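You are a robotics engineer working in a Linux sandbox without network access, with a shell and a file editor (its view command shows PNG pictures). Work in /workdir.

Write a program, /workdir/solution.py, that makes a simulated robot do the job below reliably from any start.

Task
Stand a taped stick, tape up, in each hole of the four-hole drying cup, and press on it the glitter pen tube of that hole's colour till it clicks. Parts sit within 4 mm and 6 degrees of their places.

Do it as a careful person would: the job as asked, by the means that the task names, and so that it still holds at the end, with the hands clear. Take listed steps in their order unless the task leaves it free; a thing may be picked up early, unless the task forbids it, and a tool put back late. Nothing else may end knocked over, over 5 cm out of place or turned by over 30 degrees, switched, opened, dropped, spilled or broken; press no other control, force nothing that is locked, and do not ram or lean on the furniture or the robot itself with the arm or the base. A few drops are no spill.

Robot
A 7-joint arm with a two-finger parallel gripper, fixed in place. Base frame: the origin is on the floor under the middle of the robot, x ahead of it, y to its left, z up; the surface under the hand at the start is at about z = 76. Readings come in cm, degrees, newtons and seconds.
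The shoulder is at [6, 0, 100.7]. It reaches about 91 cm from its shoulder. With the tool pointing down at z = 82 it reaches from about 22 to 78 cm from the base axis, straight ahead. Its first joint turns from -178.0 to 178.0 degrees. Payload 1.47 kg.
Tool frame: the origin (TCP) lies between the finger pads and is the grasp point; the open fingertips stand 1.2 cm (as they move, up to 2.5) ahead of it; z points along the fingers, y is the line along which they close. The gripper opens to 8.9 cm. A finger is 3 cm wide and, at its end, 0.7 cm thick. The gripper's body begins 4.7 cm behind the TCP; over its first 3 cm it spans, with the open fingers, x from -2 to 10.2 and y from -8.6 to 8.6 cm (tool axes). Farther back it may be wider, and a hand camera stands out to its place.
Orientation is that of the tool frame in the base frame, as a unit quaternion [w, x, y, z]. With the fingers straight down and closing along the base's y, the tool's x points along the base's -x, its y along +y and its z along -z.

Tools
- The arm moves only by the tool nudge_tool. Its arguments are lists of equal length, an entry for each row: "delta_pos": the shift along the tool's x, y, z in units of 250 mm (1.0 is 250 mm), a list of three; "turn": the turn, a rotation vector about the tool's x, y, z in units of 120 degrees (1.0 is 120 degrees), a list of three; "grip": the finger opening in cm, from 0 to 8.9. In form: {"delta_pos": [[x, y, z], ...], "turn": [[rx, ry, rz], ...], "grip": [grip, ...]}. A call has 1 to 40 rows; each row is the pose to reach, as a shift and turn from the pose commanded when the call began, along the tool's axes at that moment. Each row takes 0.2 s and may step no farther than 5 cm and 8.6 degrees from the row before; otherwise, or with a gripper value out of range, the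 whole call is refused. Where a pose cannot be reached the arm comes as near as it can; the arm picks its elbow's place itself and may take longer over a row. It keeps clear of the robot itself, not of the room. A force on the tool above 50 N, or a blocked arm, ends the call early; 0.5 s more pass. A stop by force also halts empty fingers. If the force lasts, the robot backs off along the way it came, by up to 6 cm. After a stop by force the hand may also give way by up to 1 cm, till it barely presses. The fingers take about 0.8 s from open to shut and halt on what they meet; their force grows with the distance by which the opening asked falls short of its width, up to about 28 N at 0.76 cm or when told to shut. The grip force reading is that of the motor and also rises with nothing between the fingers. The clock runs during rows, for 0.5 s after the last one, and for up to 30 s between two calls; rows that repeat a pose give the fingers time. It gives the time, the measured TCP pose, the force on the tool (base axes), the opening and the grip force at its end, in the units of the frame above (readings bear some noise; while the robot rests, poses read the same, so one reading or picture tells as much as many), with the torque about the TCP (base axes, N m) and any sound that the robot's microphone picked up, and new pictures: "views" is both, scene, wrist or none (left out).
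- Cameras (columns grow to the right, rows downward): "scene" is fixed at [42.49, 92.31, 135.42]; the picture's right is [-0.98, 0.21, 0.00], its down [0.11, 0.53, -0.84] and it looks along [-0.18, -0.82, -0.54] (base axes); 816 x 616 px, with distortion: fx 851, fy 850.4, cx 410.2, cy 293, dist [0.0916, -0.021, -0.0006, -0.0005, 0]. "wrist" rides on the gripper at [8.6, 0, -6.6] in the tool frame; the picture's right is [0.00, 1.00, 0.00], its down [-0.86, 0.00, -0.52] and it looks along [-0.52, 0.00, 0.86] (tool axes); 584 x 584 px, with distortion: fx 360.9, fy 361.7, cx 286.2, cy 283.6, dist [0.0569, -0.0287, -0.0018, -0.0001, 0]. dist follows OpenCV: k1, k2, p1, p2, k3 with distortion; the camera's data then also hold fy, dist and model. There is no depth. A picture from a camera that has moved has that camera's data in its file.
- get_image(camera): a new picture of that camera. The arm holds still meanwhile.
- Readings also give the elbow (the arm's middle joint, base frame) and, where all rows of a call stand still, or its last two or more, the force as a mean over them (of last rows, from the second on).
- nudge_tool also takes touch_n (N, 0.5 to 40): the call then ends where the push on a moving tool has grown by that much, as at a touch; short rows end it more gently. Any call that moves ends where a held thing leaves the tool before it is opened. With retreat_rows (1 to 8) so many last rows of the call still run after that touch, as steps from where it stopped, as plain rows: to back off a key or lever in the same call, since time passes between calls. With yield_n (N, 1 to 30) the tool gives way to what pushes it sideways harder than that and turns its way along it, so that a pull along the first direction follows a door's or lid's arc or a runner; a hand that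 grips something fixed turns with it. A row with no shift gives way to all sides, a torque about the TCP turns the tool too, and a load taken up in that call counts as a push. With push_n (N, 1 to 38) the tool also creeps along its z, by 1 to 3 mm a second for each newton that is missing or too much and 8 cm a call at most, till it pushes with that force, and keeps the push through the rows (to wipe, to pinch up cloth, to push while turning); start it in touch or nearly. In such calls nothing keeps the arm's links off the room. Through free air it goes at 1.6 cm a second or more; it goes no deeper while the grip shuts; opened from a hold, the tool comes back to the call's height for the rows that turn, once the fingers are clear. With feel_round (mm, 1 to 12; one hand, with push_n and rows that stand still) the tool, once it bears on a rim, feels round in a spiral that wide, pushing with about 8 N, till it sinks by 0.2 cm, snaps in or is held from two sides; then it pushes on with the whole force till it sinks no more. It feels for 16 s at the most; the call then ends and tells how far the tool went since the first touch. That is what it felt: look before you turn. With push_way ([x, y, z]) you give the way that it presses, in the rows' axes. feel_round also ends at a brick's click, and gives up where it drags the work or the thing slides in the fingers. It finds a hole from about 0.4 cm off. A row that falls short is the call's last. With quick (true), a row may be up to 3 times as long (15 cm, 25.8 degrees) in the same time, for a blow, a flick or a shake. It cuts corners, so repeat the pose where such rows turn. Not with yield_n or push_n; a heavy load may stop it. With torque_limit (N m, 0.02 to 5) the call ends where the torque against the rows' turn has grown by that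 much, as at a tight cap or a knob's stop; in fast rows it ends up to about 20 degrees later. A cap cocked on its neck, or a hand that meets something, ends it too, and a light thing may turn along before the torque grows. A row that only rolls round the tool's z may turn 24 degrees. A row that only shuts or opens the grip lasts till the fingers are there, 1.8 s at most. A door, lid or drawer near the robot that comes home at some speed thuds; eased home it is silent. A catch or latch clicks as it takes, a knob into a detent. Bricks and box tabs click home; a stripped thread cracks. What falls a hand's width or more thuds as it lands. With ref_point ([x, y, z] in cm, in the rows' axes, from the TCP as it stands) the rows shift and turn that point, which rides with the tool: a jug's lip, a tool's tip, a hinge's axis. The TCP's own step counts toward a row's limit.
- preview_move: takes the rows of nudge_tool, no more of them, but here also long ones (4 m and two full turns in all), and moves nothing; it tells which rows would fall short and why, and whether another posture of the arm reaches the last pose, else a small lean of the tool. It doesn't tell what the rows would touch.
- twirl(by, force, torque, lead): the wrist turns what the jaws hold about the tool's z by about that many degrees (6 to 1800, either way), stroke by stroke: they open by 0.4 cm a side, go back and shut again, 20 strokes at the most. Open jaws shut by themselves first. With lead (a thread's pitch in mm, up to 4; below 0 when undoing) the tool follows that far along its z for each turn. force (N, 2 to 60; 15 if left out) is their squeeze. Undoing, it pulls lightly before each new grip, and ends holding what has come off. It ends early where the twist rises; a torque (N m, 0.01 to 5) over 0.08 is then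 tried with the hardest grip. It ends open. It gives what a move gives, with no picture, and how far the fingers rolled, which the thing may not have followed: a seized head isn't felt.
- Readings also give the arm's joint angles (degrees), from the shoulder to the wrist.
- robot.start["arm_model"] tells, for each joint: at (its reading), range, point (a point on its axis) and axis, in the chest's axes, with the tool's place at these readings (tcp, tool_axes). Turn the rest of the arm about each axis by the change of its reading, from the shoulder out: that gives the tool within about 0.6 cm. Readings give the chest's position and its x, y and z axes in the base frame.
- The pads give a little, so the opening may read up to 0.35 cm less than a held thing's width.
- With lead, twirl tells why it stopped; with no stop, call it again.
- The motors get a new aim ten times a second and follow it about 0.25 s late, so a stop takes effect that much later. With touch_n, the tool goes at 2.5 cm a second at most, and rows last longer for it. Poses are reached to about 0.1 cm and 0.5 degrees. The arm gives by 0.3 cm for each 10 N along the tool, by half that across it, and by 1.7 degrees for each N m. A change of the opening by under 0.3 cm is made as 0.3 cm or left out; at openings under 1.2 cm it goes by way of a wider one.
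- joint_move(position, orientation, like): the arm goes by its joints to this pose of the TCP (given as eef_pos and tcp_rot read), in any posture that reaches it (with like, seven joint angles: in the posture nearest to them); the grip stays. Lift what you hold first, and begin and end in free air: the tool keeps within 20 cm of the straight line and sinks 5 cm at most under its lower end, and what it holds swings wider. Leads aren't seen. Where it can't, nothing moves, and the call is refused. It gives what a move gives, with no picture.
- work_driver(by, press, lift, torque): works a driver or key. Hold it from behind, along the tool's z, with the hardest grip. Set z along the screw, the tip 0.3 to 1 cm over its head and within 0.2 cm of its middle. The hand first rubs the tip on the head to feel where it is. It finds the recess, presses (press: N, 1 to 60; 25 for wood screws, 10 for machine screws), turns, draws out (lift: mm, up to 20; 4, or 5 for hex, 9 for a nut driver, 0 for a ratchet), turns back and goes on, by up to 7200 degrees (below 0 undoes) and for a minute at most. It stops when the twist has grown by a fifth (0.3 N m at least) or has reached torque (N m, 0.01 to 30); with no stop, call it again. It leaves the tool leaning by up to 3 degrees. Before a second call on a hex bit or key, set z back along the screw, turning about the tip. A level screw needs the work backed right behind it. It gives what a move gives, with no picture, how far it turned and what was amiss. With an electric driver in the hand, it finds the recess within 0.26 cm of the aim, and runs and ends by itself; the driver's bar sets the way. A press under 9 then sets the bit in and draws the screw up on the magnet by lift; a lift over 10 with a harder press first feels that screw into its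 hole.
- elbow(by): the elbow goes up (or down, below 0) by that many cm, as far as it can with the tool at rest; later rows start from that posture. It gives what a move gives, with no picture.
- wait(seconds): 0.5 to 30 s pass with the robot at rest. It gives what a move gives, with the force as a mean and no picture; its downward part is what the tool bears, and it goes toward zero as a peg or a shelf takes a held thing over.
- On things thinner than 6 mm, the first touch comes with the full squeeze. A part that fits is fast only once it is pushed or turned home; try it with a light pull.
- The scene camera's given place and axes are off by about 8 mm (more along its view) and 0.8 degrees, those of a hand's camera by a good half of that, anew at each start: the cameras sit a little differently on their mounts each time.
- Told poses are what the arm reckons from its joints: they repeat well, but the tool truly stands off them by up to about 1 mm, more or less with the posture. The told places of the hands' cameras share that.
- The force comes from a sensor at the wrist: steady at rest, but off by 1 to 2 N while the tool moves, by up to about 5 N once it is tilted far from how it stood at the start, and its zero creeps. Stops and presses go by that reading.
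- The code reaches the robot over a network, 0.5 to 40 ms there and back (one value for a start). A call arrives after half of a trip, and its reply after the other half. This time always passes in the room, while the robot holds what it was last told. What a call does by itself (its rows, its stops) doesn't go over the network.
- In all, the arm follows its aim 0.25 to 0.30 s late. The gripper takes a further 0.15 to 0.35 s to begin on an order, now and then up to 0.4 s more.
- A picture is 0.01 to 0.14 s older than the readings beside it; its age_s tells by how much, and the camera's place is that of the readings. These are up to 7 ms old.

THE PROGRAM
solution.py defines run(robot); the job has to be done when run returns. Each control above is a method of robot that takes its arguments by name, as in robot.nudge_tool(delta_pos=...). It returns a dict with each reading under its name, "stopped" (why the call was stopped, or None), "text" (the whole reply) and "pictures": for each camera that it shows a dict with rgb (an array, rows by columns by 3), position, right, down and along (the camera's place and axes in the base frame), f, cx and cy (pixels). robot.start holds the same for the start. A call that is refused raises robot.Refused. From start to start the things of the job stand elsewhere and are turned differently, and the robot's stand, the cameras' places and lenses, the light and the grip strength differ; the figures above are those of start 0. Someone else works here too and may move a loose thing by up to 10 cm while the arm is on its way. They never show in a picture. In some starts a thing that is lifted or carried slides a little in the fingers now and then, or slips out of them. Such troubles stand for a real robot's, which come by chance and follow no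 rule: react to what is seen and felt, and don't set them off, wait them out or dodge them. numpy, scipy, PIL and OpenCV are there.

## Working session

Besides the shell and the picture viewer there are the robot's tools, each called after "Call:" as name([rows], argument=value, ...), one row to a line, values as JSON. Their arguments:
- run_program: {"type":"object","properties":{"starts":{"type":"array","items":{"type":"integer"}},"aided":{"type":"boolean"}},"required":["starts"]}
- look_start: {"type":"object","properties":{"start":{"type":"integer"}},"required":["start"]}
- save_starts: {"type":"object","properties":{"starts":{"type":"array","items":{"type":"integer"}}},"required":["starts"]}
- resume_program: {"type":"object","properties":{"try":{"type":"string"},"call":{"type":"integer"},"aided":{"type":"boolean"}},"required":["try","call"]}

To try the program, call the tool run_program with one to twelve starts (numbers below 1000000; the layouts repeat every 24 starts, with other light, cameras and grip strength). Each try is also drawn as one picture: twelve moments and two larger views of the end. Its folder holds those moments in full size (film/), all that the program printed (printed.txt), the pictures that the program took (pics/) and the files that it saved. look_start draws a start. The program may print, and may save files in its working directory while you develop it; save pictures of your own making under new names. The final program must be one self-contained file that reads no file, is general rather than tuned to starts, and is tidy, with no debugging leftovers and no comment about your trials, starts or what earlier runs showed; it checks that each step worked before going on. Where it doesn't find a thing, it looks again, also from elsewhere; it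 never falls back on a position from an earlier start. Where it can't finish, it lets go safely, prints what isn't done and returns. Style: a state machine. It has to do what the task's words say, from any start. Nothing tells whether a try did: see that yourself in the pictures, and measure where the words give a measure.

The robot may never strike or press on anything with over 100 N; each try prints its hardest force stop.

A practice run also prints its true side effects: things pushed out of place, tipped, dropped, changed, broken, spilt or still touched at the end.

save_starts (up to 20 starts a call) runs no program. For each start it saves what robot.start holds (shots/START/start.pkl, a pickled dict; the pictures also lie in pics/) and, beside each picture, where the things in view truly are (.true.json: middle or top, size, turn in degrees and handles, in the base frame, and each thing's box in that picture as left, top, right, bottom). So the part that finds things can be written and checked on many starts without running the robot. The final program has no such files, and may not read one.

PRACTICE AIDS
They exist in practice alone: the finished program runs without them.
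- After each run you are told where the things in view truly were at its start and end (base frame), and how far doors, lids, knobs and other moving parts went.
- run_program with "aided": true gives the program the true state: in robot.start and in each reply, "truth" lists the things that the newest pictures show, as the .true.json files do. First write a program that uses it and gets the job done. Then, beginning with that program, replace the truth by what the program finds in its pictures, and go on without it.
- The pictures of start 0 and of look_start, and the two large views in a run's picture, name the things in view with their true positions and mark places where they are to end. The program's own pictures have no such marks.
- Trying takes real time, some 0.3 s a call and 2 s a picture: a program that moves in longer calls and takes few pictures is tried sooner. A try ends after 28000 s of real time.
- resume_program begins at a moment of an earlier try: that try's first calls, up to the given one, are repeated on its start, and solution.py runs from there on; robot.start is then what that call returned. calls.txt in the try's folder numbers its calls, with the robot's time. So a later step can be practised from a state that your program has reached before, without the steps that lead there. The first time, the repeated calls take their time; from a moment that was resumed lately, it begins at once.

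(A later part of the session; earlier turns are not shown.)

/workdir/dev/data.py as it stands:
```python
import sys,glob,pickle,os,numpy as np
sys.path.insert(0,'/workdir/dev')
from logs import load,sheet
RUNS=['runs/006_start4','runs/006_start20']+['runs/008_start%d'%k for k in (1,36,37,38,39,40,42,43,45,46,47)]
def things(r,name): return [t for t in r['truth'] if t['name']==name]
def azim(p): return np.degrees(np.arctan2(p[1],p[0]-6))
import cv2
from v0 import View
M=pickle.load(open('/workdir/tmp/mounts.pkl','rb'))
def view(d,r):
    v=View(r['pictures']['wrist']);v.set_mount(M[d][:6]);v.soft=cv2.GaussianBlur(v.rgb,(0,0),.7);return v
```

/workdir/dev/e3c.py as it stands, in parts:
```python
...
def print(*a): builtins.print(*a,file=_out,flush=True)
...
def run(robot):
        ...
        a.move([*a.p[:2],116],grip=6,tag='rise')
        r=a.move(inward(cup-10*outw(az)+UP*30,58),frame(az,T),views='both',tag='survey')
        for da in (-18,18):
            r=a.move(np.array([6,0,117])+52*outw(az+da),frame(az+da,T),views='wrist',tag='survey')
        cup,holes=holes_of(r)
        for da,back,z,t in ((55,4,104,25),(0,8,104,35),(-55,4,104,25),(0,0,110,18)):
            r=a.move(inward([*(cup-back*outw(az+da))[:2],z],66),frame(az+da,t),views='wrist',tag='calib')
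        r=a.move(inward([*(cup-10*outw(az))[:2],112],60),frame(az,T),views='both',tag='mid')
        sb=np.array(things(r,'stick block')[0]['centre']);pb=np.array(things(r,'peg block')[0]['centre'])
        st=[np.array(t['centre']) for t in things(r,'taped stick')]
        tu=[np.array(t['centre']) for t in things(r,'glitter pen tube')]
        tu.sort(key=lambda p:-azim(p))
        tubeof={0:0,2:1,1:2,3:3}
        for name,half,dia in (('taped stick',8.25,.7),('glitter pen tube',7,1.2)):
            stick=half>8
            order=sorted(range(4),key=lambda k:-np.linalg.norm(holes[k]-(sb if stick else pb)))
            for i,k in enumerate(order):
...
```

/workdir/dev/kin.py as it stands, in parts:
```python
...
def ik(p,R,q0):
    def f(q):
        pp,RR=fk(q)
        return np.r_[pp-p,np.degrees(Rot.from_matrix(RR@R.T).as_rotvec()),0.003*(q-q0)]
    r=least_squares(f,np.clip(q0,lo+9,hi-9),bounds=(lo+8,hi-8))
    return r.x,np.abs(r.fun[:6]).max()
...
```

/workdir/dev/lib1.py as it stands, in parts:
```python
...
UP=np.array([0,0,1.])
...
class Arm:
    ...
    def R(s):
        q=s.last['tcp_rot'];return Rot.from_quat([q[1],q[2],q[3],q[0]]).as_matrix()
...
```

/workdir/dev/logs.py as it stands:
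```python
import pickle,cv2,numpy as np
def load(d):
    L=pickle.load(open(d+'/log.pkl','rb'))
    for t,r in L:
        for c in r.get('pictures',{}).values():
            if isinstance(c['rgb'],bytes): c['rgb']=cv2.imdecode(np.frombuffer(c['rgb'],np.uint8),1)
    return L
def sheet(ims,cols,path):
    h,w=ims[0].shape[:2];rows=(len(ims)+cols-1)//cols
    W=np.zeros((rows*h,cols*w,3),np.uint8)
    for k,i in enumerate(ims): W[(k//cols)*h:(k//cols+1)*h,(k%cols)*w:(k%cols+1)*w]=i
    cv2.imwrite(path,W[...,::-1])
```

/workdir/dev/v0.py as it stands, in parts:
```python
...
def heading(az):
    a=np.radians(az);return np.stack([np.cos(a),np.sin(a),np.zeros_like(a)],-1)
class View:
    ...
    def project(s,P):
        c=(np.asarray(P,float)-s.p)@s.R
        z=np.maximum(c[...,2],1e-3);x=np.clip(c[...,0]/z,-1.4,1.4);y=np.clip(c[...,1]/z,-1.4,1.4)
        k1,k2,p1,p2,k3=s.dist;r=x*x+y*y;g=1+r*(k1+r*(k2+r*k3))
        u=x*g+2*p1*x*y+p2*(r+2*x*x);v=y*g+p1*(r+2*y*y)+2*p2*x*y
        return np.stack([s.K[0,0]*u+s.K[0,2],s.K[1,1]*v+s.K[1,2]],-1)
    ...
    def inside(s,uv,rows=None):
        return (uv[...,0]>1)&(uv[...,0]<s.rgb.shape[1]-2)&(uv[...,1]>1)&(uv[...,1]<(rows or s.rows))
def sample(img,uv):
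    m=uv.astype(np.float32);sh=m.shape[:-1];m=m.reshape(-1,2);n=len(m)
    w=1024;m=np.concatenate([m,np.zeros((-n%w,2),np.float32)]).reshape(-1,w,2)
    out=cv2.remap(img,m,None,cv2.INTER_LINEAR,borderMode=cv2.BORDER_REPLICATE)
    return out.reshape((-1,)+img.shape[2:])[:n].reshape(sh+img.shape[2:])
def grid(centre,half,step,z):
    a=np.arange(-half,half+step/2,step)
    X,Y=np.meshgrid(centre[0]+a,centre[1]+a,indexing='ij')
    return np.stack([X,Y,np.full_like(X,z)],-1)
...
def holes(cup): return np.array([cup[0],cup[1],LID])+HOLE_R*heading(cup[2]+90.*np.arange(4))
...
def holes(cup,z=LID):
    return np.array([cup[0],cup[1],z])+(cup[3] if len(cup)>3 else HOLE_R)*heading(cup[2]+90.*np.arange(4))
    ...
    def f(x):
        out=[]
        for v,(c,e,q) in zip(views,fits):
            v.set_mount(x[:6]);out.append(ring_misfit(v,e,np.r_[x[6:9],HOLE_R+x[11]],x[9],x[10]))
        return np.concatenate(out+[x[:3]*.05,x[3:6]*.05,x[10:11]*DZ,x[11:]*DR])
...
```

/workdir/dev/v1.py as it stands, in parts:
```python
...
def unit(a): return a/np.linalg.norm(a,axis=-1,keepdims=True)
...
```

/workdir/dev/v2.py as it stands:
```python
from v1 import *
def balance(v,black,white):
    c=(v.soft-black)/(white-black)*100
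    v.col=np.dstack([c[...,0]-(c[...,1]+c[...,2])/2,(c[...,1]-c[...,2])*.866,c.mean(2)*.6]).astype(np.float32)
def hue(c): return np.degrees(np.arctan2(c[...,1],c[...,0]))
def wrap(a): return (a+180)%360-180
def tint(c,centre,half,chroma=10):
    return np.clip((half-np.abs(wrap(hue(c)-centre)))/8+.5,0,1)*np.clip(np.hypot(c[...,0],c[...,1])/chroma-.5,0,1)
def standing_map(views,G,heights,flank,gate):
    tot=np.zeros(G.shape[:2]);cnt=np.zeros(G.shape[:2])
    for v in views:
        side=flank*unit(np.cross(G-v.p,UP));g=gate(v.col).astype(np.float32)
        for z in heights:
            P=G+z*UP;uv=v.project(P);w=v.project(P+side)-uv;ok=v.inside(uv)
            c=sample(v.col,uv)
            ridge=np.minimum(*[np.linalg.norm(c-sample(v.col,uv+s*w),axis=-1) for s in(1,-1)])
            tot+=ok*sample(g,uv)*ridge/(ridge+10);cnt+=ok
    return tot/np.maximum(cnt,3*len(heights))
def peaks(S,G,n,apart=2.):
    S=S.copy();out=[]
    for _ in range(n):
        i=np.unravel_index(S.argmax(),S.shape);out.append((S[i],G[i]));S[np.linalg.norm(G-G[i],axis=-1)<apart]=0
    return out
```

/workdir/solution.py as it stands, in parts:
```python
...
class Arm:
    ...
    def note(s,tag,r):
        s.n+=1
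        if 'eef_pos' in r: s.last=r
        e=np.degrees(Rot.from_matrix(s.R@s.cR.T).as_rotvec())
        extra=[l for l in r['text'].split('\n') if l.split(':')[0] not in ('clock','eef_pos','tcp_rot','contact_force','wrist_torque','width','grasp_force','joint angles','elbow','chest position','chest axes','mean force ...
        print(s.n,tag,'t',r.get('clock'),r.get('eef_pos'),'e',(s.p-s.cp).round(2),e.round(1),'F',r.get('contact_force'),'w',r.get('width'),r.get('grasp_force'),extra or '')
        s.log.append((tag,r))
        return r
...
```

View /workdir/tmp/a.png

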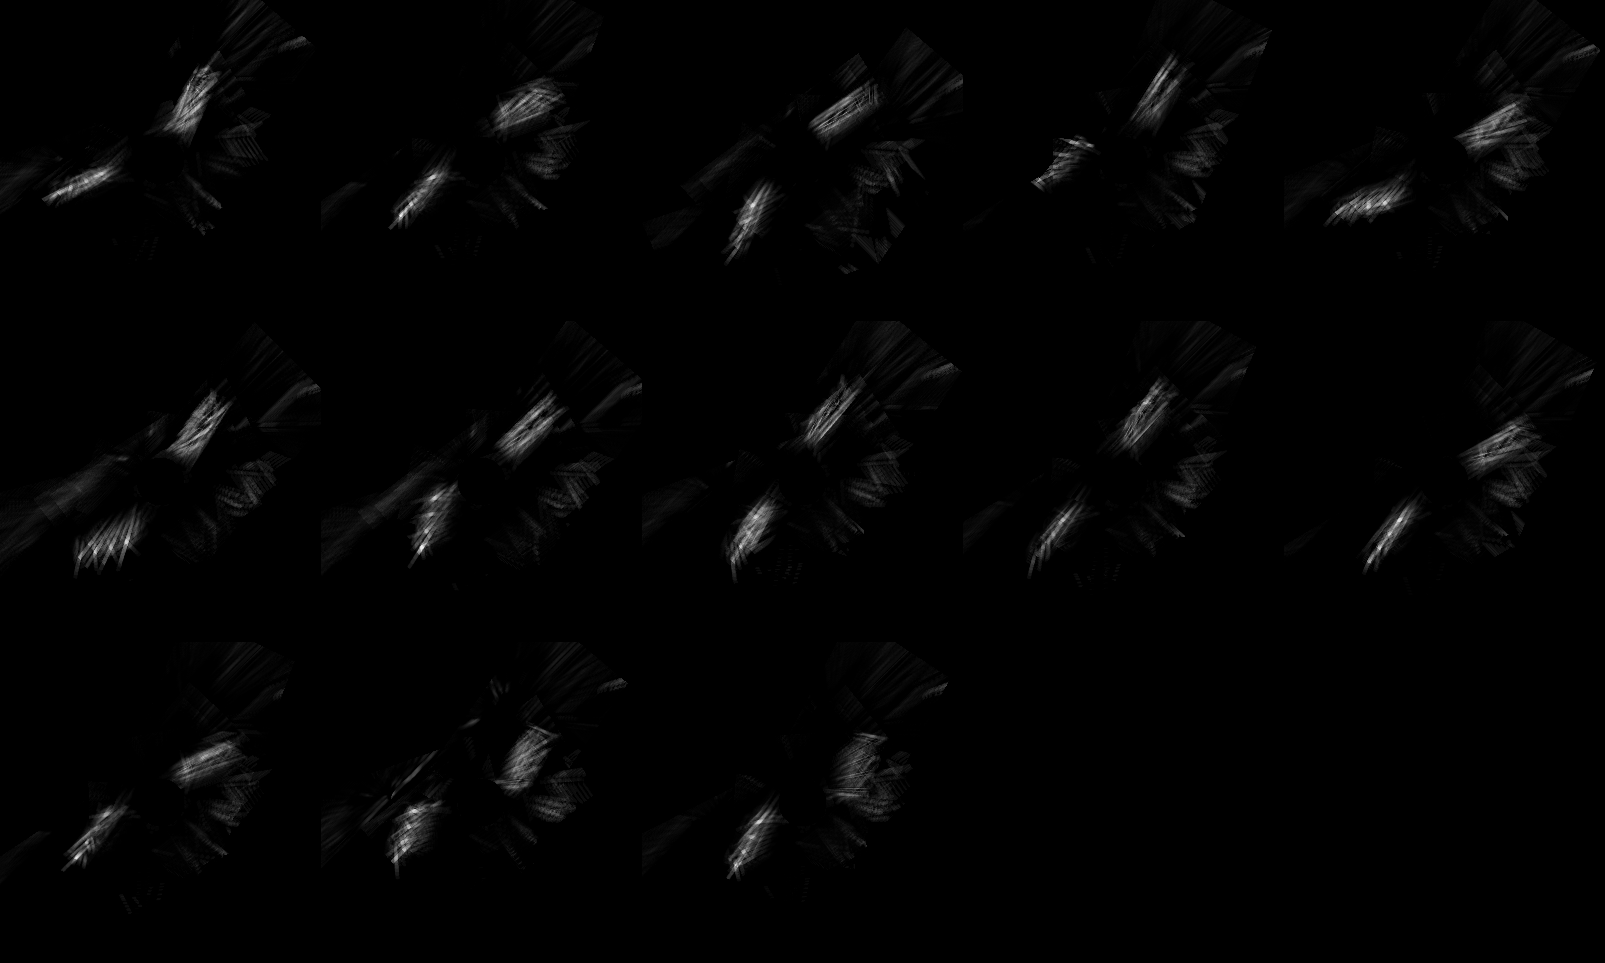

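```bash
cd /workdir; cat > /tmp/a.py <<'E'
import sys,time,warnings;sys.path.insert(0,'dev')
from data import *
from v2 import *
warnings.simplefilter('ignore')
np.set_printoptions(precision=2,suppress=True,linewidth=220)
def ortho(views,G):
    st=[]
    for v in views:
        uv=v.project(G);st.append(np.where(v.inside(uv)[...,None],sample(v.col,uv),np.nan))
    return np.nan_to_num(np.nanmedian(st,0))
def blocks(views,centre,z,n):
    step=.3;G=grid(centre,48,step,z);c=ortho(views,G)
    W=np.clip(c[...,:2]@heading(35.)[:2],0,25).astype(np.float32)
    T=grid((0,0),10.8,step,0);m=len(T)//2;S=[];yaws=np.arange(0,180,3.)
    for yaw in yaws:
        d=np.maximum(np.abs(T@heading(yaw))-8.5,np.abs(T@heading(yaw+90))-3.5)
        inner=np.clip(.5-d/step,0,1)*(d>-2);outer=(1-np.clip(.5-d/step,0,1))*(d<1.2)
        S.append(cv2.filter2D(W,-1,(inner/inner.sum()-outer/outer.sum()).astype(np.float32))/25)
    S=np.array(S);out=[]
    for s,p in peaks(S.max(0),G,n,9):
        i,j=np.round((p[:2]-G[0,0,:2])/step).astype(int);out.append((s,p,yaws[S[:,i,j].argmax()]))
    return out,W
ims=[]
for d in RUNS:
    L=load(d);V=[view(d,r) for t,r in L[:10] if t in('survey','calib','mid')];cup=M[d][6:9];v=V[4]
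    W=np.median(sample(v.rgb,v.project(np.array([*cup[:2],LID])+heading(np.arange(0,360,20.)))),0)
    B=np.percentile(v.rgb.reshape(-1,3),.5,axis=0)
    for v in V: balance(v,B,W)
    t0=time.time();s=''
    for name,z in(('peg block',77.8),('stick block',79.6)):
        T=[t for _,r in L[:10] for t in things(r,name)][0]
        out,W=blocks(V,cup,z,3)
        s+=' || '+' '.join('%.2f(%.1f %.0f)'%(s,np.linalg.norm(T['centre'][:2]-p[:2]),(y-T['yaw']+90)%180-90) for s,p,y in out)
    print(d,s,'%.1fs'%(time.time()-t0))
    ims.append(np.repeat((W*10).astype(np.uint8)[...,None],3,2))
sheet(ims,5,'tmp/a.png')
E
python /tmp/a.py
```

```text
runs/006_start4  || 0.86(0.2 -1) 0.67(37.0 41) 0.44(24.8 20) || 0.85(36.0 -39) 0.82(0.2 0) 0.45(34.6 75) 0.8s
runs/006_start20  || 0.87(0.0 -1) 0.59(28.6 -7) 0.56(37.1 -34) || 0.87(36.9 32) 0.68(0.4 -1) 0.59(63.9 26) 0.8s
runs/008_start1  || 0.84(0.3 0) 0.68(40.2 -36) 0.49(71.7 72) || 0.87(39.2 35) 0.78(0.5 -1) 0.48(29.8 -73) 0.7s
runs/008_start36  || 0.75(0.2 -1) 0.53(33.0 8) 0.36(26.9 -40) || 0.78(33.2 -9) 0.57(1.0 0) 0.36(33.3 -84) 0.7s
runs/008_start37  || 0.74(0.1 0) 0.51(41.0 21) 0.48(16.6 33) || 0.78(40.2 -20) 0.57(0.6 1) 0.44(37.7 10) 0.7s
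runs/008_start38  || 0.74(0.3 -2) 0.65(40.5 37) 0.40(30.6 25) || 0.77(39.5 -39) 0.76(0.4 0) 0.38(66.9 -12) 0.7s
runs/008_start39  || 0.83(0.2 -1) 0.63(36.2 -31) 0.36(24.7 53) || 0.83(35.8 31) 0.72(0.2 1) 0.37(69.5 -2) 0.7s
runs/008_start40  || 0.86(0.1 -1) 0.72(39.1 -13) 0.36(74.0 77) || 0.90(38.6 13) 0.81(0.7 1) 0.41(34.0 -89) 0.7s
runs/008_start42  || 0.86(0.0 0) 0.68(40.7 -6) 0.45(25.5 -9) || 0.87(40.1 6) 0.77(0.2 0) 0.47(60.5 -3) 0.7s
runs/008_start43  || 0.86(0.1 1) 0.67(38.8 -23) 0.38(29.6 -8) || 0.89(38.3 24) 0.77(0.6 0) 0.38(65.7 15) 0.7s
runs/008_start45  || 0.82(0.2 1) 0.61(36.0 -35) 0.43(28.8 -14) || 0.81(35.1 36) 0.71(0.5 0) 0.43(64.4 21) 0.7s
runs/008_start46  || 0.77(0.2 0) 0.53(36.8 -6) 0.45(26.8 -24) || 0.78(36.0 6) 0.65(0.4 0) 0.44(63.3 -18) 0.8s
runs/008_start47  || 0.84(0.1 0) 0.54(35.0 15) 0.44(17.6 -18) || 0.88(34.7 -11) 0.65(0.6 1) 0.40(50.8 -47) 0.7s
```

View /workdir/tmp/a.png

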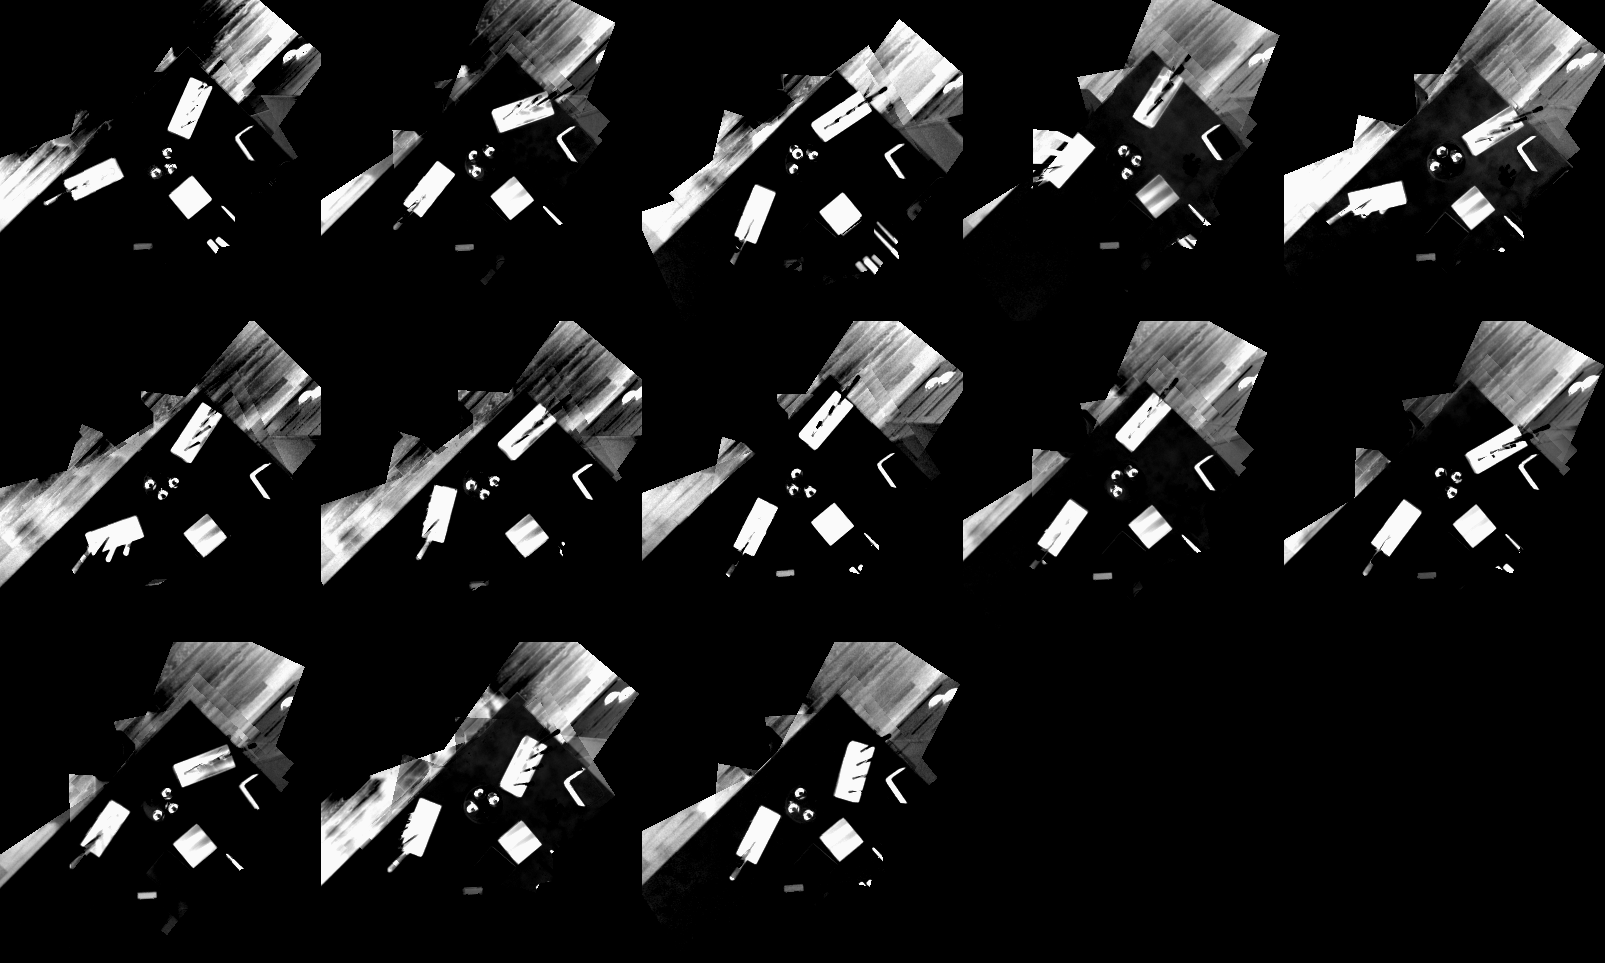

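```bash
cd /workdir; cat > /tmp/a.py <<'E'
import sys;sys.path.insert(0,'dev')
from data import *
from v2 import *
ims=[]
for d in RUNS:
    L=load(d)
    for t,r in L:
        if t in('end','lost') and 'scene' in r.get('pictures',{}):
            v=View(r['pictures']['scene'],False);q=r['tcp_rot'];R=Rot.from_quat([*q[1:],q[0]]).as_matrix();p=np.array(r['eef_pos'])
            w=unit(p-v.p)@R;print(d,t,r['width'],w.round(2),np.linalg.norm(p-v.p).round())
            k=0 if abs(w[0])>abs(w[1]) else 1
            if abs(w[k])<.7: continue
            a=np.arange(-15,15,.08);z=np.arange(-32,5,.08);A,Z=np.meshgrid(a,z)
            T=np.zeros(A.shape+(3,));T[...,1-k]=A;T[...,2]=Z
            im=sample(v.rgb,v.project(p+T@R.T));im=(np.clip((im-20)/220,0,1)**.6*255).astype(np.uint8).copy()
            for g in range(-10,15,5): cv2.line(im,(int((g+15)/.08),0),(int((g+15)/.08),999),(0,255,0),1)
            for g in range(-30,5,5): cv2.line(im,(0,int((g+32)/.08)),(999,int((g+32)/.08)),(0,255,0),1)
            cv2.putText(im,'%s w=%.1f %s'%('yx'[k],r['width'],w.round(1)),(3,14),0,.45,(255,0,255),1);ims.append(im)
sheet(ims,5,'tmp/a.png')
E
python /tmp/a.py
```

```text
runs/006_start4 end 0.0 [-0.6  -0.58  0.55] 60.0
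runs/006_start20 end 2.36 [-0.59 -0.76  0.27] 61.0
runs/008_start1 end 2.38 [-0.4  -0.86  0.31] 114.0
runs/008_start36 end 2.38 [ 0.46 -0.58  0.68] 69.0
runs/008_start37 end 2.36 [-0.14  0.6   0.79] 59.0
runs/008_start38 lost 5.96 [-0.3  -0.79  0.53] 62.0
runs/008_start38 end 2.36 [-0.22 -0.89  0.41] 81.0
runs/008_start39 end 2.36 [-0.05 -0.88  0.47] 75.0
runs/008_start40 lost 6.01 [-0.65 -0.47  0.6 ] 90.0
runs/008_start40 end 6.01 [-0.25 -0.77  0.59] 112.0
runs/008_start42 end 2.36 [ 0.22 -0.81  0.54] 81.0
runs/008_start43 end 2.36 [-0.16  0.83  0.54] 58.0
runs/008_start45 end 2.38 [-1.    0.06  0.08] 64.0
runs/008_start46 end 2.35 [ 0.08 -0.89  0.46] 82.0
runs/008_start47 end 2.4 [-0.78 -0.63  0.02] 73.0
```

View /workdir/tmp/a.png

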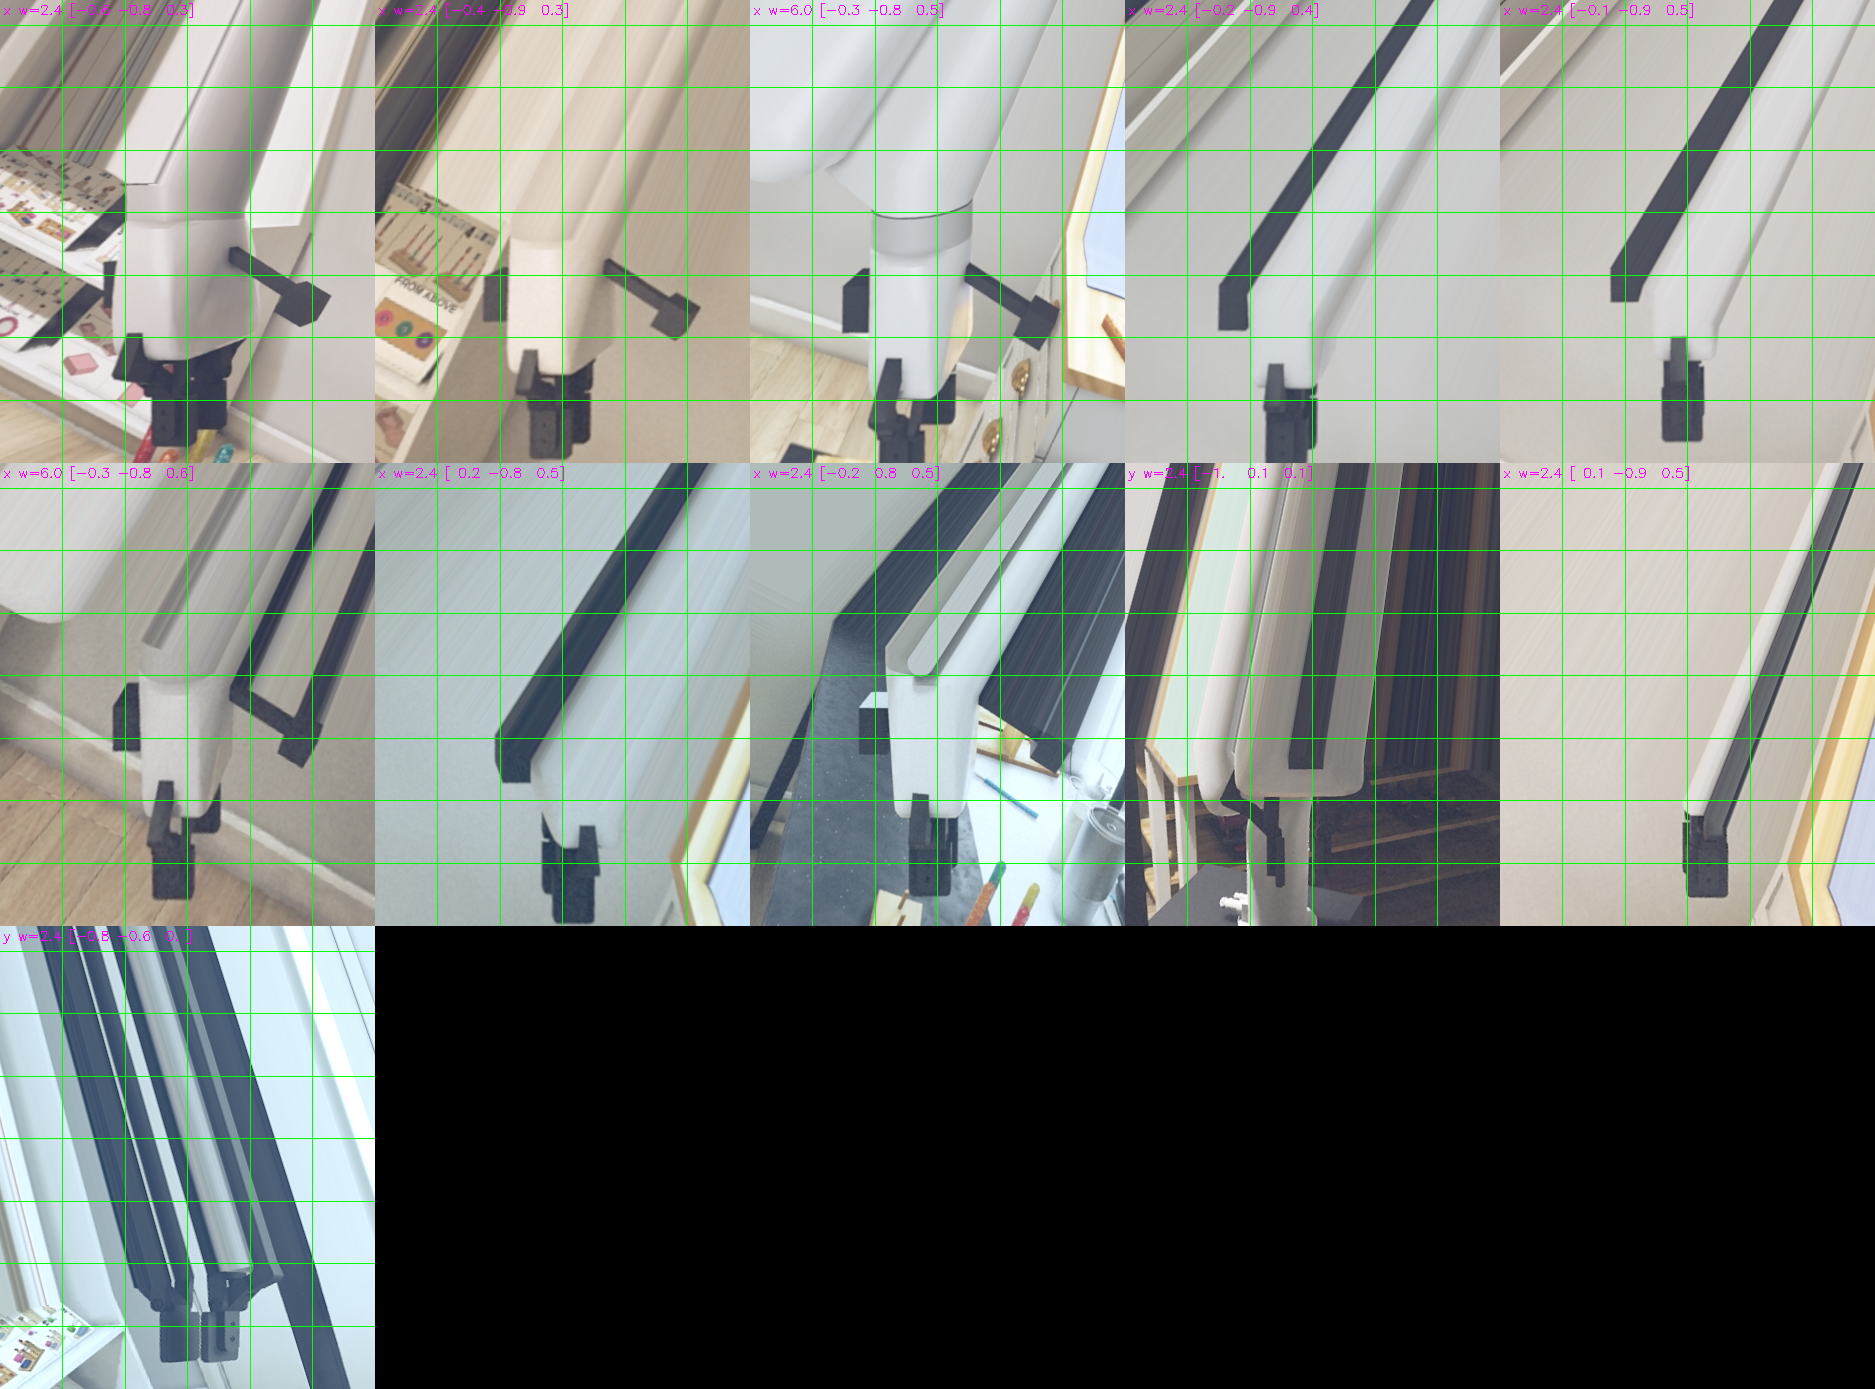

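```bash
cd /workdir; cat > /tmp/a.py <<'E'
import sys;sys.path.insert(0,'dev')
from kin import *
from kin import M
import os
np.set_printoptions(precision=2,suppress=True,linewidth=220)
def fr(az,tilt):
    a,t=np.radians([az,tilt]);o=np.array([np.cos(a),np.sin(a),0]);UP=np.array([0,0,1.])
    z=np.sin(t)*o-np.cos(t)*UP;x=np.cos(t)*o+np.sin(t)*UP
    return np.column_stack([x,np.cross(z,x),z])
P=np.array(M['point']);A=np.array(M['axis']);tcp=np.array(M['tcp']);T=np.array(M['tool_axes'])
print(P,A,tcp,T,sep='\n');print('in tool',(P-tcp)@T.T)
print(np.linalg.norm(np.diff(P,axis=0),axis=1))
for tilt,z in ((25,90),(25,100),(25,106),(25,111.5),(25,116),(0,78.6),(0,90),(0,100),(0,110),(45,112),(90,105)):
    lo_,hi_=50,100
    for _ in range(9):
        r=(lo_+hi_)/2;p=np.array([6+r*np.cos(.8),r*np.sin(.8),z])
        q,e=ik(p,fr(np.degrees(.8),tilt),np.array([46,30,0,60,0,70-tilt,0.]))
        if e<.03: lo_=r
        else: hi_=r
    R=fr(np.degrees(.8),tilt);p=np.array([lo_*np.cos(.8),lo_*np.sin(.8),z-100.7])
    print(tilt,z,round(lo_,1),q.round(),[np.linalg.norm(p-d*R[:,2]-7.6*R[:,0]).round(1) for d in (22,24,26)])
E
python /tmp/a.py; grep -h -A3 preview runs/003_start18/printed.txt | head; ls runs/003_start18; grep -n preview dev/*.py | head
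```

```text
[[ 6.    0.    0.  ]
 [ 6.    0.    0.  ]
 [-1.75 -8.88 26.83]
 [ 1.93 -5.77 28.92]
 [28.01 16.86 35.28]
 [28.01 16.86 35.28]
 [33.67 21.96 25.59]]
[[ 0.    0.    1.  ]
 [-0.75  0.66  0.  ]
 [-0.26 -0.3   0.92]
 [-0.66  0.75  0.06]
 [ 0.75  0.66 -0.04]
 [-0.66  0.75  0.  ]
 [-0.    0.   -1.  ]]
[33.63 22.02 10.61]
[[-1.  0.  0.]
 [ 0.  1.  0.]
 [-0.  0. -1.]]
in tool [[ 27.56 -22.11  10.59]
 [ 27.56 -22.11  10.59]
 [ 35.37 -30.9  -16.26]
 [ 31.7  -27.77 -18.34]
 [  5.68  -5.07 -24.68]
 [  5.68  -5.07 -24.68]
 [ -0.    -0.   -14.98]]
[ 0.   29.3   5.25 35.11  0.   12.33]
25 90 81.6 [46. 72. -0. 24.  0. 59. -0.] [np.float64(65.7), np.float64(65.1), np.float64(64.5)]
25 100 79.5 [46. 62. -0. 25.  0. 68. -0.] [np.float64(65.3), np.float64(65.0), np.float64(64.7)]
25 106 77.4 [46. 56. -0. 26.  0. 73. -0.] [np.float64(65.1), np.float64(64.9), np.float64(64.9)]
25 111.5 74.9 [46. 51. -0. 26.  0. 78. -0.] [np.float64(64.8), np.float64(64.9), np.float64(65.0)]
25 116 72.3 [46. 47. -0. 25.  0. 83. -0.] [np.float64(64.6), np.float64(64.8), np.float64(65.0)]
0 78.6 72.5 [46. 77. -0. 24.  0. 79. -0.] [np.float64(64.9), np.float64(64.9), np.float64(65.0)]
0 90 71.0 [46. 66. -0. 26.  0. 88. -0.] [np.float64(64.4), np.float64(64.8), np.float64(65.2)]
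0 100 67.9 [46. 56. -0. 28.  0. 97. -0.] [np.float64(63.9), np.float64(64.6), np.float64(65.4)]
0 110 62.9 [ 46.  48.  -0.  24.   0. 108.  -0.] [np.float64(63.5), np.float64(64.5), np.float64(65.6)]
45 112 83.3 [46. 56. -0. 28.  0. 51. -0.] [np.float64(66.0), np.float64(65.1), np.float64(64.3)]
90 105 89.5 [ 46.  82.   0.  24.  -0. -16.  -0.] [np.float64(67.5), np.float64(65.5), np.float64(63.5)]
picsgrep: runs/003_start18/printed.txt: No such file or directory
```

```bash
mkdir -p /workdir/src; cd /workdir; cat > src/a_base.py <<'E'
"""Stand a taped stick in each hole of the drying cup and click the matching glitter tube onto it.

Lengths are in cm, angles in degrees, forces in N, and places in the robot's base frame.
"""
from collections import namedtuple
from enum import Enum, auto
from itertools import product

import cv2
import numpy as np
from scipy.optimize import least_squares, linear_sum_assignment
from scipy.spatial.transform import Rotation

# ---------------------------------------------------------------- the robot and the parts

UP = np.array([0.0, 0.0, 1.0])
SHOULDER = np.array([6.0, 0.0, 100.7])
WRIST_BACK, WRIST_OFFSET, ARM_LENGTH = 24.7, 7.6, 62.5   # wrist joint from the TCP; usable stretch
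FINGERTIP = 2.5                                          # ahead of the TCP, fingers nearly shut
WIDE_OPEN = 8.5
LEAN = 25.0                                              # the tool's usual outward lean

TABLE = 76.0
LID = TABLE + 11.2
CUP_RADIUS, HOLE_CIRCLE, RING_RADIUS = 4.7, 2.9, 1.32
BLOCK_HALF = np.array([8.5, 3.5])
PEG_BLOCK_TOP, STICK_BLOCK_TOP = TABLE + 1.8, TABLE + 3.6
SLOTS = 4.2 * np.array([-1.5, -0.5, 0.5, 1.5])
TAPE_LENGTH = 3.0
GRIP_DEPTH = 1.2                                         # standing parts are held this far under the top

RING_HUES = {"red": -2.0, "orange": 19.0, "yellow": 50.0, "teal": 180.0}
TAPE_HUE, WOOD_HUE = -140.0, 35.0

# mouth: the height at which the part's tip starts to go in; depth: how far it goes in from there
Kind = namedtuple("Kind", "name length radius stock_top mouth depth")
STICK = Kind("stick", 16.5, 0.35, TABLE + 17.1, LID, 9.0)
TUBE = Kind("tube", 14.0, 0.6, TABLE + 15.8, LID + 7.5, 3.0)


class Rod:
    """A stick or a tube. Its tip is the end that goes in: the bare end or the open end."""

    def __init__(self, kind, top, axis=UP, hue=TAPE_HUE):
        self.kind, self.top, self.axis, self.hue = kind, np.array(top, float), unit(axis), hue

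    @property
    def tip(self):
        return self.top - self.kind.length * self.axis

    def points(self, count=15):
        return np.linspace(self.tip, self.top, count)

    def moved(self, shift=(0, 0, 0), rot=np.eye(3)):
        return Rod(self.kind, rot @ self.top + shift, rot @ self.axis, self.hue)


Block = namedtuple("Block", "centre yaw")


class Stuck(Exception):
    """The step in hand cannot be done as planned."""


class Dropped(Exception):
    """The held part has left the fingers."""


# ---------------------------------------------------------------- geometry

def unit(a):
    return a / np.maximum(np.linalg.norm(a, axis=-1, keepdims=True), 1e-9)


def wrap(angle):
    return (angle + 180.0) % 360.0 - 180.0


def heading(azimuth):
    a = np.radians(azimuth)
    return np.stack([np.cos(a), np.sin(a), np.zeros_like(a)], -1)


def bearing(vector):
    return np.degrees(np.arctan2(vector[..., 1], vector[..., 0]))


def azimuth_of(point):
    return bearing(point - SHOULDER)


def level(point, z):
    return np.array([point[0], point[1], z], float)


def flat_distance(a, b):
    return np.linalg.norm(a[..., :2] - b[..., :2], axis=-1)


def turn(axis, angle):
    return Rotation.from_rotvec(np.radians(angle) * np.asarray(axis, float)).as_matrix()


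def frame(azimuth, lean=LEAN):
    """Tool axes for fingers that lean from straight down toward an azimuth, camera on that side."""
    out, s, c = heading(azimuth), np.sin(np.radians(lean)), np.cos(np.radians(lean))
    z, x = s * out - c * UP, c * out + s * UP
    return np.column_stack([x, np.cross(z, x), z])


def in_reach(pos, rot):
    arm = pos - WRIST_BACK * rot[:, 2] - SHOULDER
    along = arm @ rot[:, 2]
    return np.hypot(along, np.linalg.norm(arm - along * rot[:, 2]) - WRIST_OFFSET) <= ARM_LENGTH


def pulled_in(pos, rot):
    """The place itself, or the nearest one toward the robot that the arm reaches."""
    inward = -heading(azimuth_of(pos))
    return next((p for p in pos + np.arange(0, 40, 0.5)[:, None] * inward if in_reach(p, rot)), pos)


def between(start, end, step, turn_step):
    """Evenly spaced poses after the start, up to and including the end."""
    (p0, r0), (p1, r1) = start, end
    spin = Rotation.from_matrix(r0.T @ r1).as_rotvec(degrees=True)
    count = int(max(1, np.ceil(np.linalg.norm(p1 - p0) / step), np.ceil(np.linalg.norm(spin) / turn_step)))
    return [(p0 + t * (p1 - p0), r0 @ turn(spin, t)) for t in np.arange(1, count + 1) / count]


def grid(centre, half, step, z):
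    a = np.arange(-half, half + step / 2, step)
    x, y = np.meshgrid(centre[0] + a, centre[1] + a, indexing="ij")
    return np.stack([x, y, np.full_like(x, z)], -1)


def hand_boxes(width):
    """The hand as boxes (low corner, high corner) in the tool frame; the first six are the fingers."""
    w = width / 2
    side = [((-1.55, w, -2.0), (1.55, w + 1.15, FINGERTIP)),
            ((-1.55, w, -3.2), (1.55, w + 2.2, -2.0)),
            ((-1.7, 0.4, -6.0), (1.7, w + 4.3, -3.2))]
    mirrored = [((lo[0], -hi[1], lo[2]), (hi[0], -lo[1], hi[2])) for lo, hi in side]
    body = [((-2.4, -5.8, -16.0), (3.8, 5.8, -4.7)),
            ((-4.7, -2.0, -12.5), (-2.0, 2.0, -6.5)),
            ((3.8, -2.4, -12.0), (10.3, 2.4, -4.7)),
            ((-4.5, -4.5, -19.0), (4.5, 4.5, -12.0)),
            ((-8.0, -8.0, -30.0), (8.0, 8.0, -19.0))]
    return np.array(side + mirrored + body)


def corners(boxes):
    return np.stack([np.stack([boxes[:, i, 0], boxes[:, j, 1], boxes[:, k, 2]], -1)
                     for i, j, k in product((0, 1), repeat=3)], 1)


def distance_to_rod(points, rod):
    along = np.clip((points - rod.tip) @ rod.axis, 0, rod.kind.length)
    return np.linalg.norm(points - rod.tip - along[..., None] * rod.axis, axis=-1)


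E
cat > src/b_vision.py <<'E'
# ---------------------------------------------------------------- pictures

class Optics:
    """What is learnt about the wrist camera: its offset on the mount, and its black and white."""

    def __init__(self):
        self.mount = np.zeros(6)
        self.black, self.white = np.zeros(3), np.full(3, 255.0)


class View:
    """One picture, with the camera's model and the pixels that the fingers do not hide."""

    def __init__(self, reply, camera, optics):
        picture = reply["pictures"][camera]
        self.rgb = cv2.GaussianBlur(picture["rgb"].astype(np.float32), (0, 0), 0.6)
        self.told_pos = np.array(picture["position"], float)
        self.told_rot = Rotation.from_matrix(
            np.column_stack([picture["right"], picture["down"], picture["along"]])).as_matrix()
        self.matrix = np.array([[picture["f"], 0, picture["cx"]],
                                [0, picture.get("fy", picture["f"]), picture["cy"]], [0, 0, 1.0]])
        self.dist = np.array(picture.get("dist", np.zeros(5)), float)
        self.apply(optics)
        self.free = np.zeros(self.rgb.shape[:2], np.float32)
        self.free[2:-2, 2:-2] = 1
        if camera == "wrist":
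            pos, rot = pose_of(reply)
            for box in corners(hand_boxes(reply["width"])[:6]):
                hull = cv2.convexHull(self.project(pos + box @ rot.T).astype(np.int32))
                cv2.fillConvexPoly(self.free, hull, 0)
                cv2.polylines(self.free, [hull], True, 0, 9)

    def place(self, mount):
        self.pos = self.told_pos + self.told_rot @ mount[:3]
        self.rot = self.told_rot @ turn(mount[3:], 1.0)

    def apply(self, optics):
        """Colours become (red against cyan, yellow against blue, lightness), with the lid as white."""
        self.place(optics.mount)
        r, g, b = np.moveaxis(100 * (self.rgb - optics.black) / (optics.white - optics.black), -1, 0)
        self.colour = np.dstack([r - (g + b) / 2, 0.866 * (g - b), (r + g + b) / 3]).astype(np.float32)

    def project(self, points):
        c = (points - self.pos) @ self.rot
        x, y = np.moveaxis(np.clip(c[..., :2] / np.maximum(c[..., 2:], 1e-3), -1.5, 1.5), -1, 0)
        k1, k2, p1, p2, k3 = self.dist
        r2 = x * x + y * y
        gain = 1 + r2 * (k1 + r2 * (k2 + r2 * k3))
        bent = np.stack([x * gain + 2 * p1 * x * y + p2 * (r2 + 2 * x * x),
                         y * gain + 2 * p2 * x * y + p1 * (r2 + 2 * y * y)], -1)
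        return bent * self.matrix.diagonal()[:2] + self.matrix[:2, 2]

    def on_plane(self, pixels, z):
        xy = cv2.undistortPoints(pixels.reshape(-1, 1, 2), self.matrix, self.dist).reshape(-1, 2)
        rays = np.c_[xy, np.ones(len(xy))] @ self.rot.T
        return self.pos + rays * (z - self.pos[2]) / rays[:, 2:]

    def sees(self, pixels):
        return sample(self.free, pixels) > 0.99


def pose_of(reply):
    w, x, y, z = reply["tcp_rot"]
    return np.array(reply["eef_pos"], float), Rotation.from_quat([x, y, z, w]).as_matrix()


def sample(image, pixels):
    flat = pixels.reshape(-1, 2).astype(np.float32)
    width = 512 if len(flat) > 512 else max(len(flat), 1)
    padded = np.concatenate([flat, np.zeros((width - len(flat) % width, 2), np.float32)])
    values = cv2.remap(image, padded.reshape(-1, width, 2), None, cv2.INTER_LINEAR,
                       borderMode=cv2.BORDER_REPLICATE)
    return values.reshape(-1, *image.shape[2:])[:len(flat)].reshape(pixels.shape[:-1] + image.shape[2:])


def tint(colour, hue, spread, chroma):
    """0 to 1: how clearly a colour lies within a spread of a hue."""
    near = np.clip((spread - np.abs(wrap(bearing(colour) - hue))) / 8 + 0.5, 0, 1)
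    return near * np.clip(np.hypot(colour[..., 0], colour[..., 1]) / chroma - 0.5, 0, 1)


def colour_at(views, points):
    """The median colour of some points, over the views that show them."""
    seen = [sample(v.colour, px)[v.sees(px)] for v in views for px in [v.project(points)]]
    seen = np.concatenate(seen)
    return np.median(seen, 0) if len(seen) else np.zeros(3)


def plan_view(views, points):
    """The colours of a level grid, as a median over views, which leaves out what stands above it."""
    layers = [np.where(v.sees(px)[..., None], sample(v.colour, px), np.inf)
              for v in views for px in [v.project(points)]]
    layers = np.sort(layers, 0)
    count = np.isfinite(layers).sum(0, keepdims=True)
    middle = sum(np.take_along_axis(layers, np.maximum(k, 0), 0)[0] for k in ((count - 1) // 2, count // 2)) / 2
    return np.where(count[0] > 0, middle, 0), count[0, ..., 0] > 0


def peaks(score, points, count, apart):
    """Indices of the best scores that lie apart from each other."""
    score, found = score.copy(), []
    for _ in range(count):
        found.append(np.unravel_index(score.argmax(), score.shape))
        score[flat_distance(points, points[found[-1]]) < apart] = -np.inf
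    return found


# ---------------------------------------------------------------- finding the cup

def holes_of(cup, circle=HOLE_CIRCLE):
    """The four holes of a cup (x, y, yaw)."""
    return level(cup, LID) + circle * heading(cup[2] + 90.0 * np.arange(4))


def cup_candidates(view, centre, half):
    """Places where a white disc with four darker rings shows, the likeliest first."""
    step, yaws = 0.3, np.arange(0, 90, 10.0)
    points, patch = grid(centre, half, step, LID), grid((0, 0), 5.4, step, LID)
    pixels, whiteness = view.project(points), view.rgb.min(2)
    plan = np.where(view.sees(pixels), sample(whiteness, pixels), np.percentile(whiteness, 10))
    scores = []
    for yaw in yaws:
        model = (flat_distance(patch, np.zeros(2)) < CUP_RADIUS).astype(np.float32)
        model[flat_distance(patch[:, :, None], holes_of((0, 0, yaw))).min(-1) < RING_RADIUS] = -0.5
        scores.append(cv2.matchTemplate(plan.astype(np.float32), cv2.GaussianBlur(model, (0, 0), 0.7),
                                        cv2.TM_CCOEFF_NORMED))
    scores, rim = np.array(scores), len(patch) // 2
    points, best = points[rim:-rim, rim:-rim], scores.max(0)
    return [np.array([*points[i][:2], yaws[scores[:, i[0], i[1]].argmax()]])
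            for i in peaks(best, points, 3, 4.0) if best[i] > 0.4]


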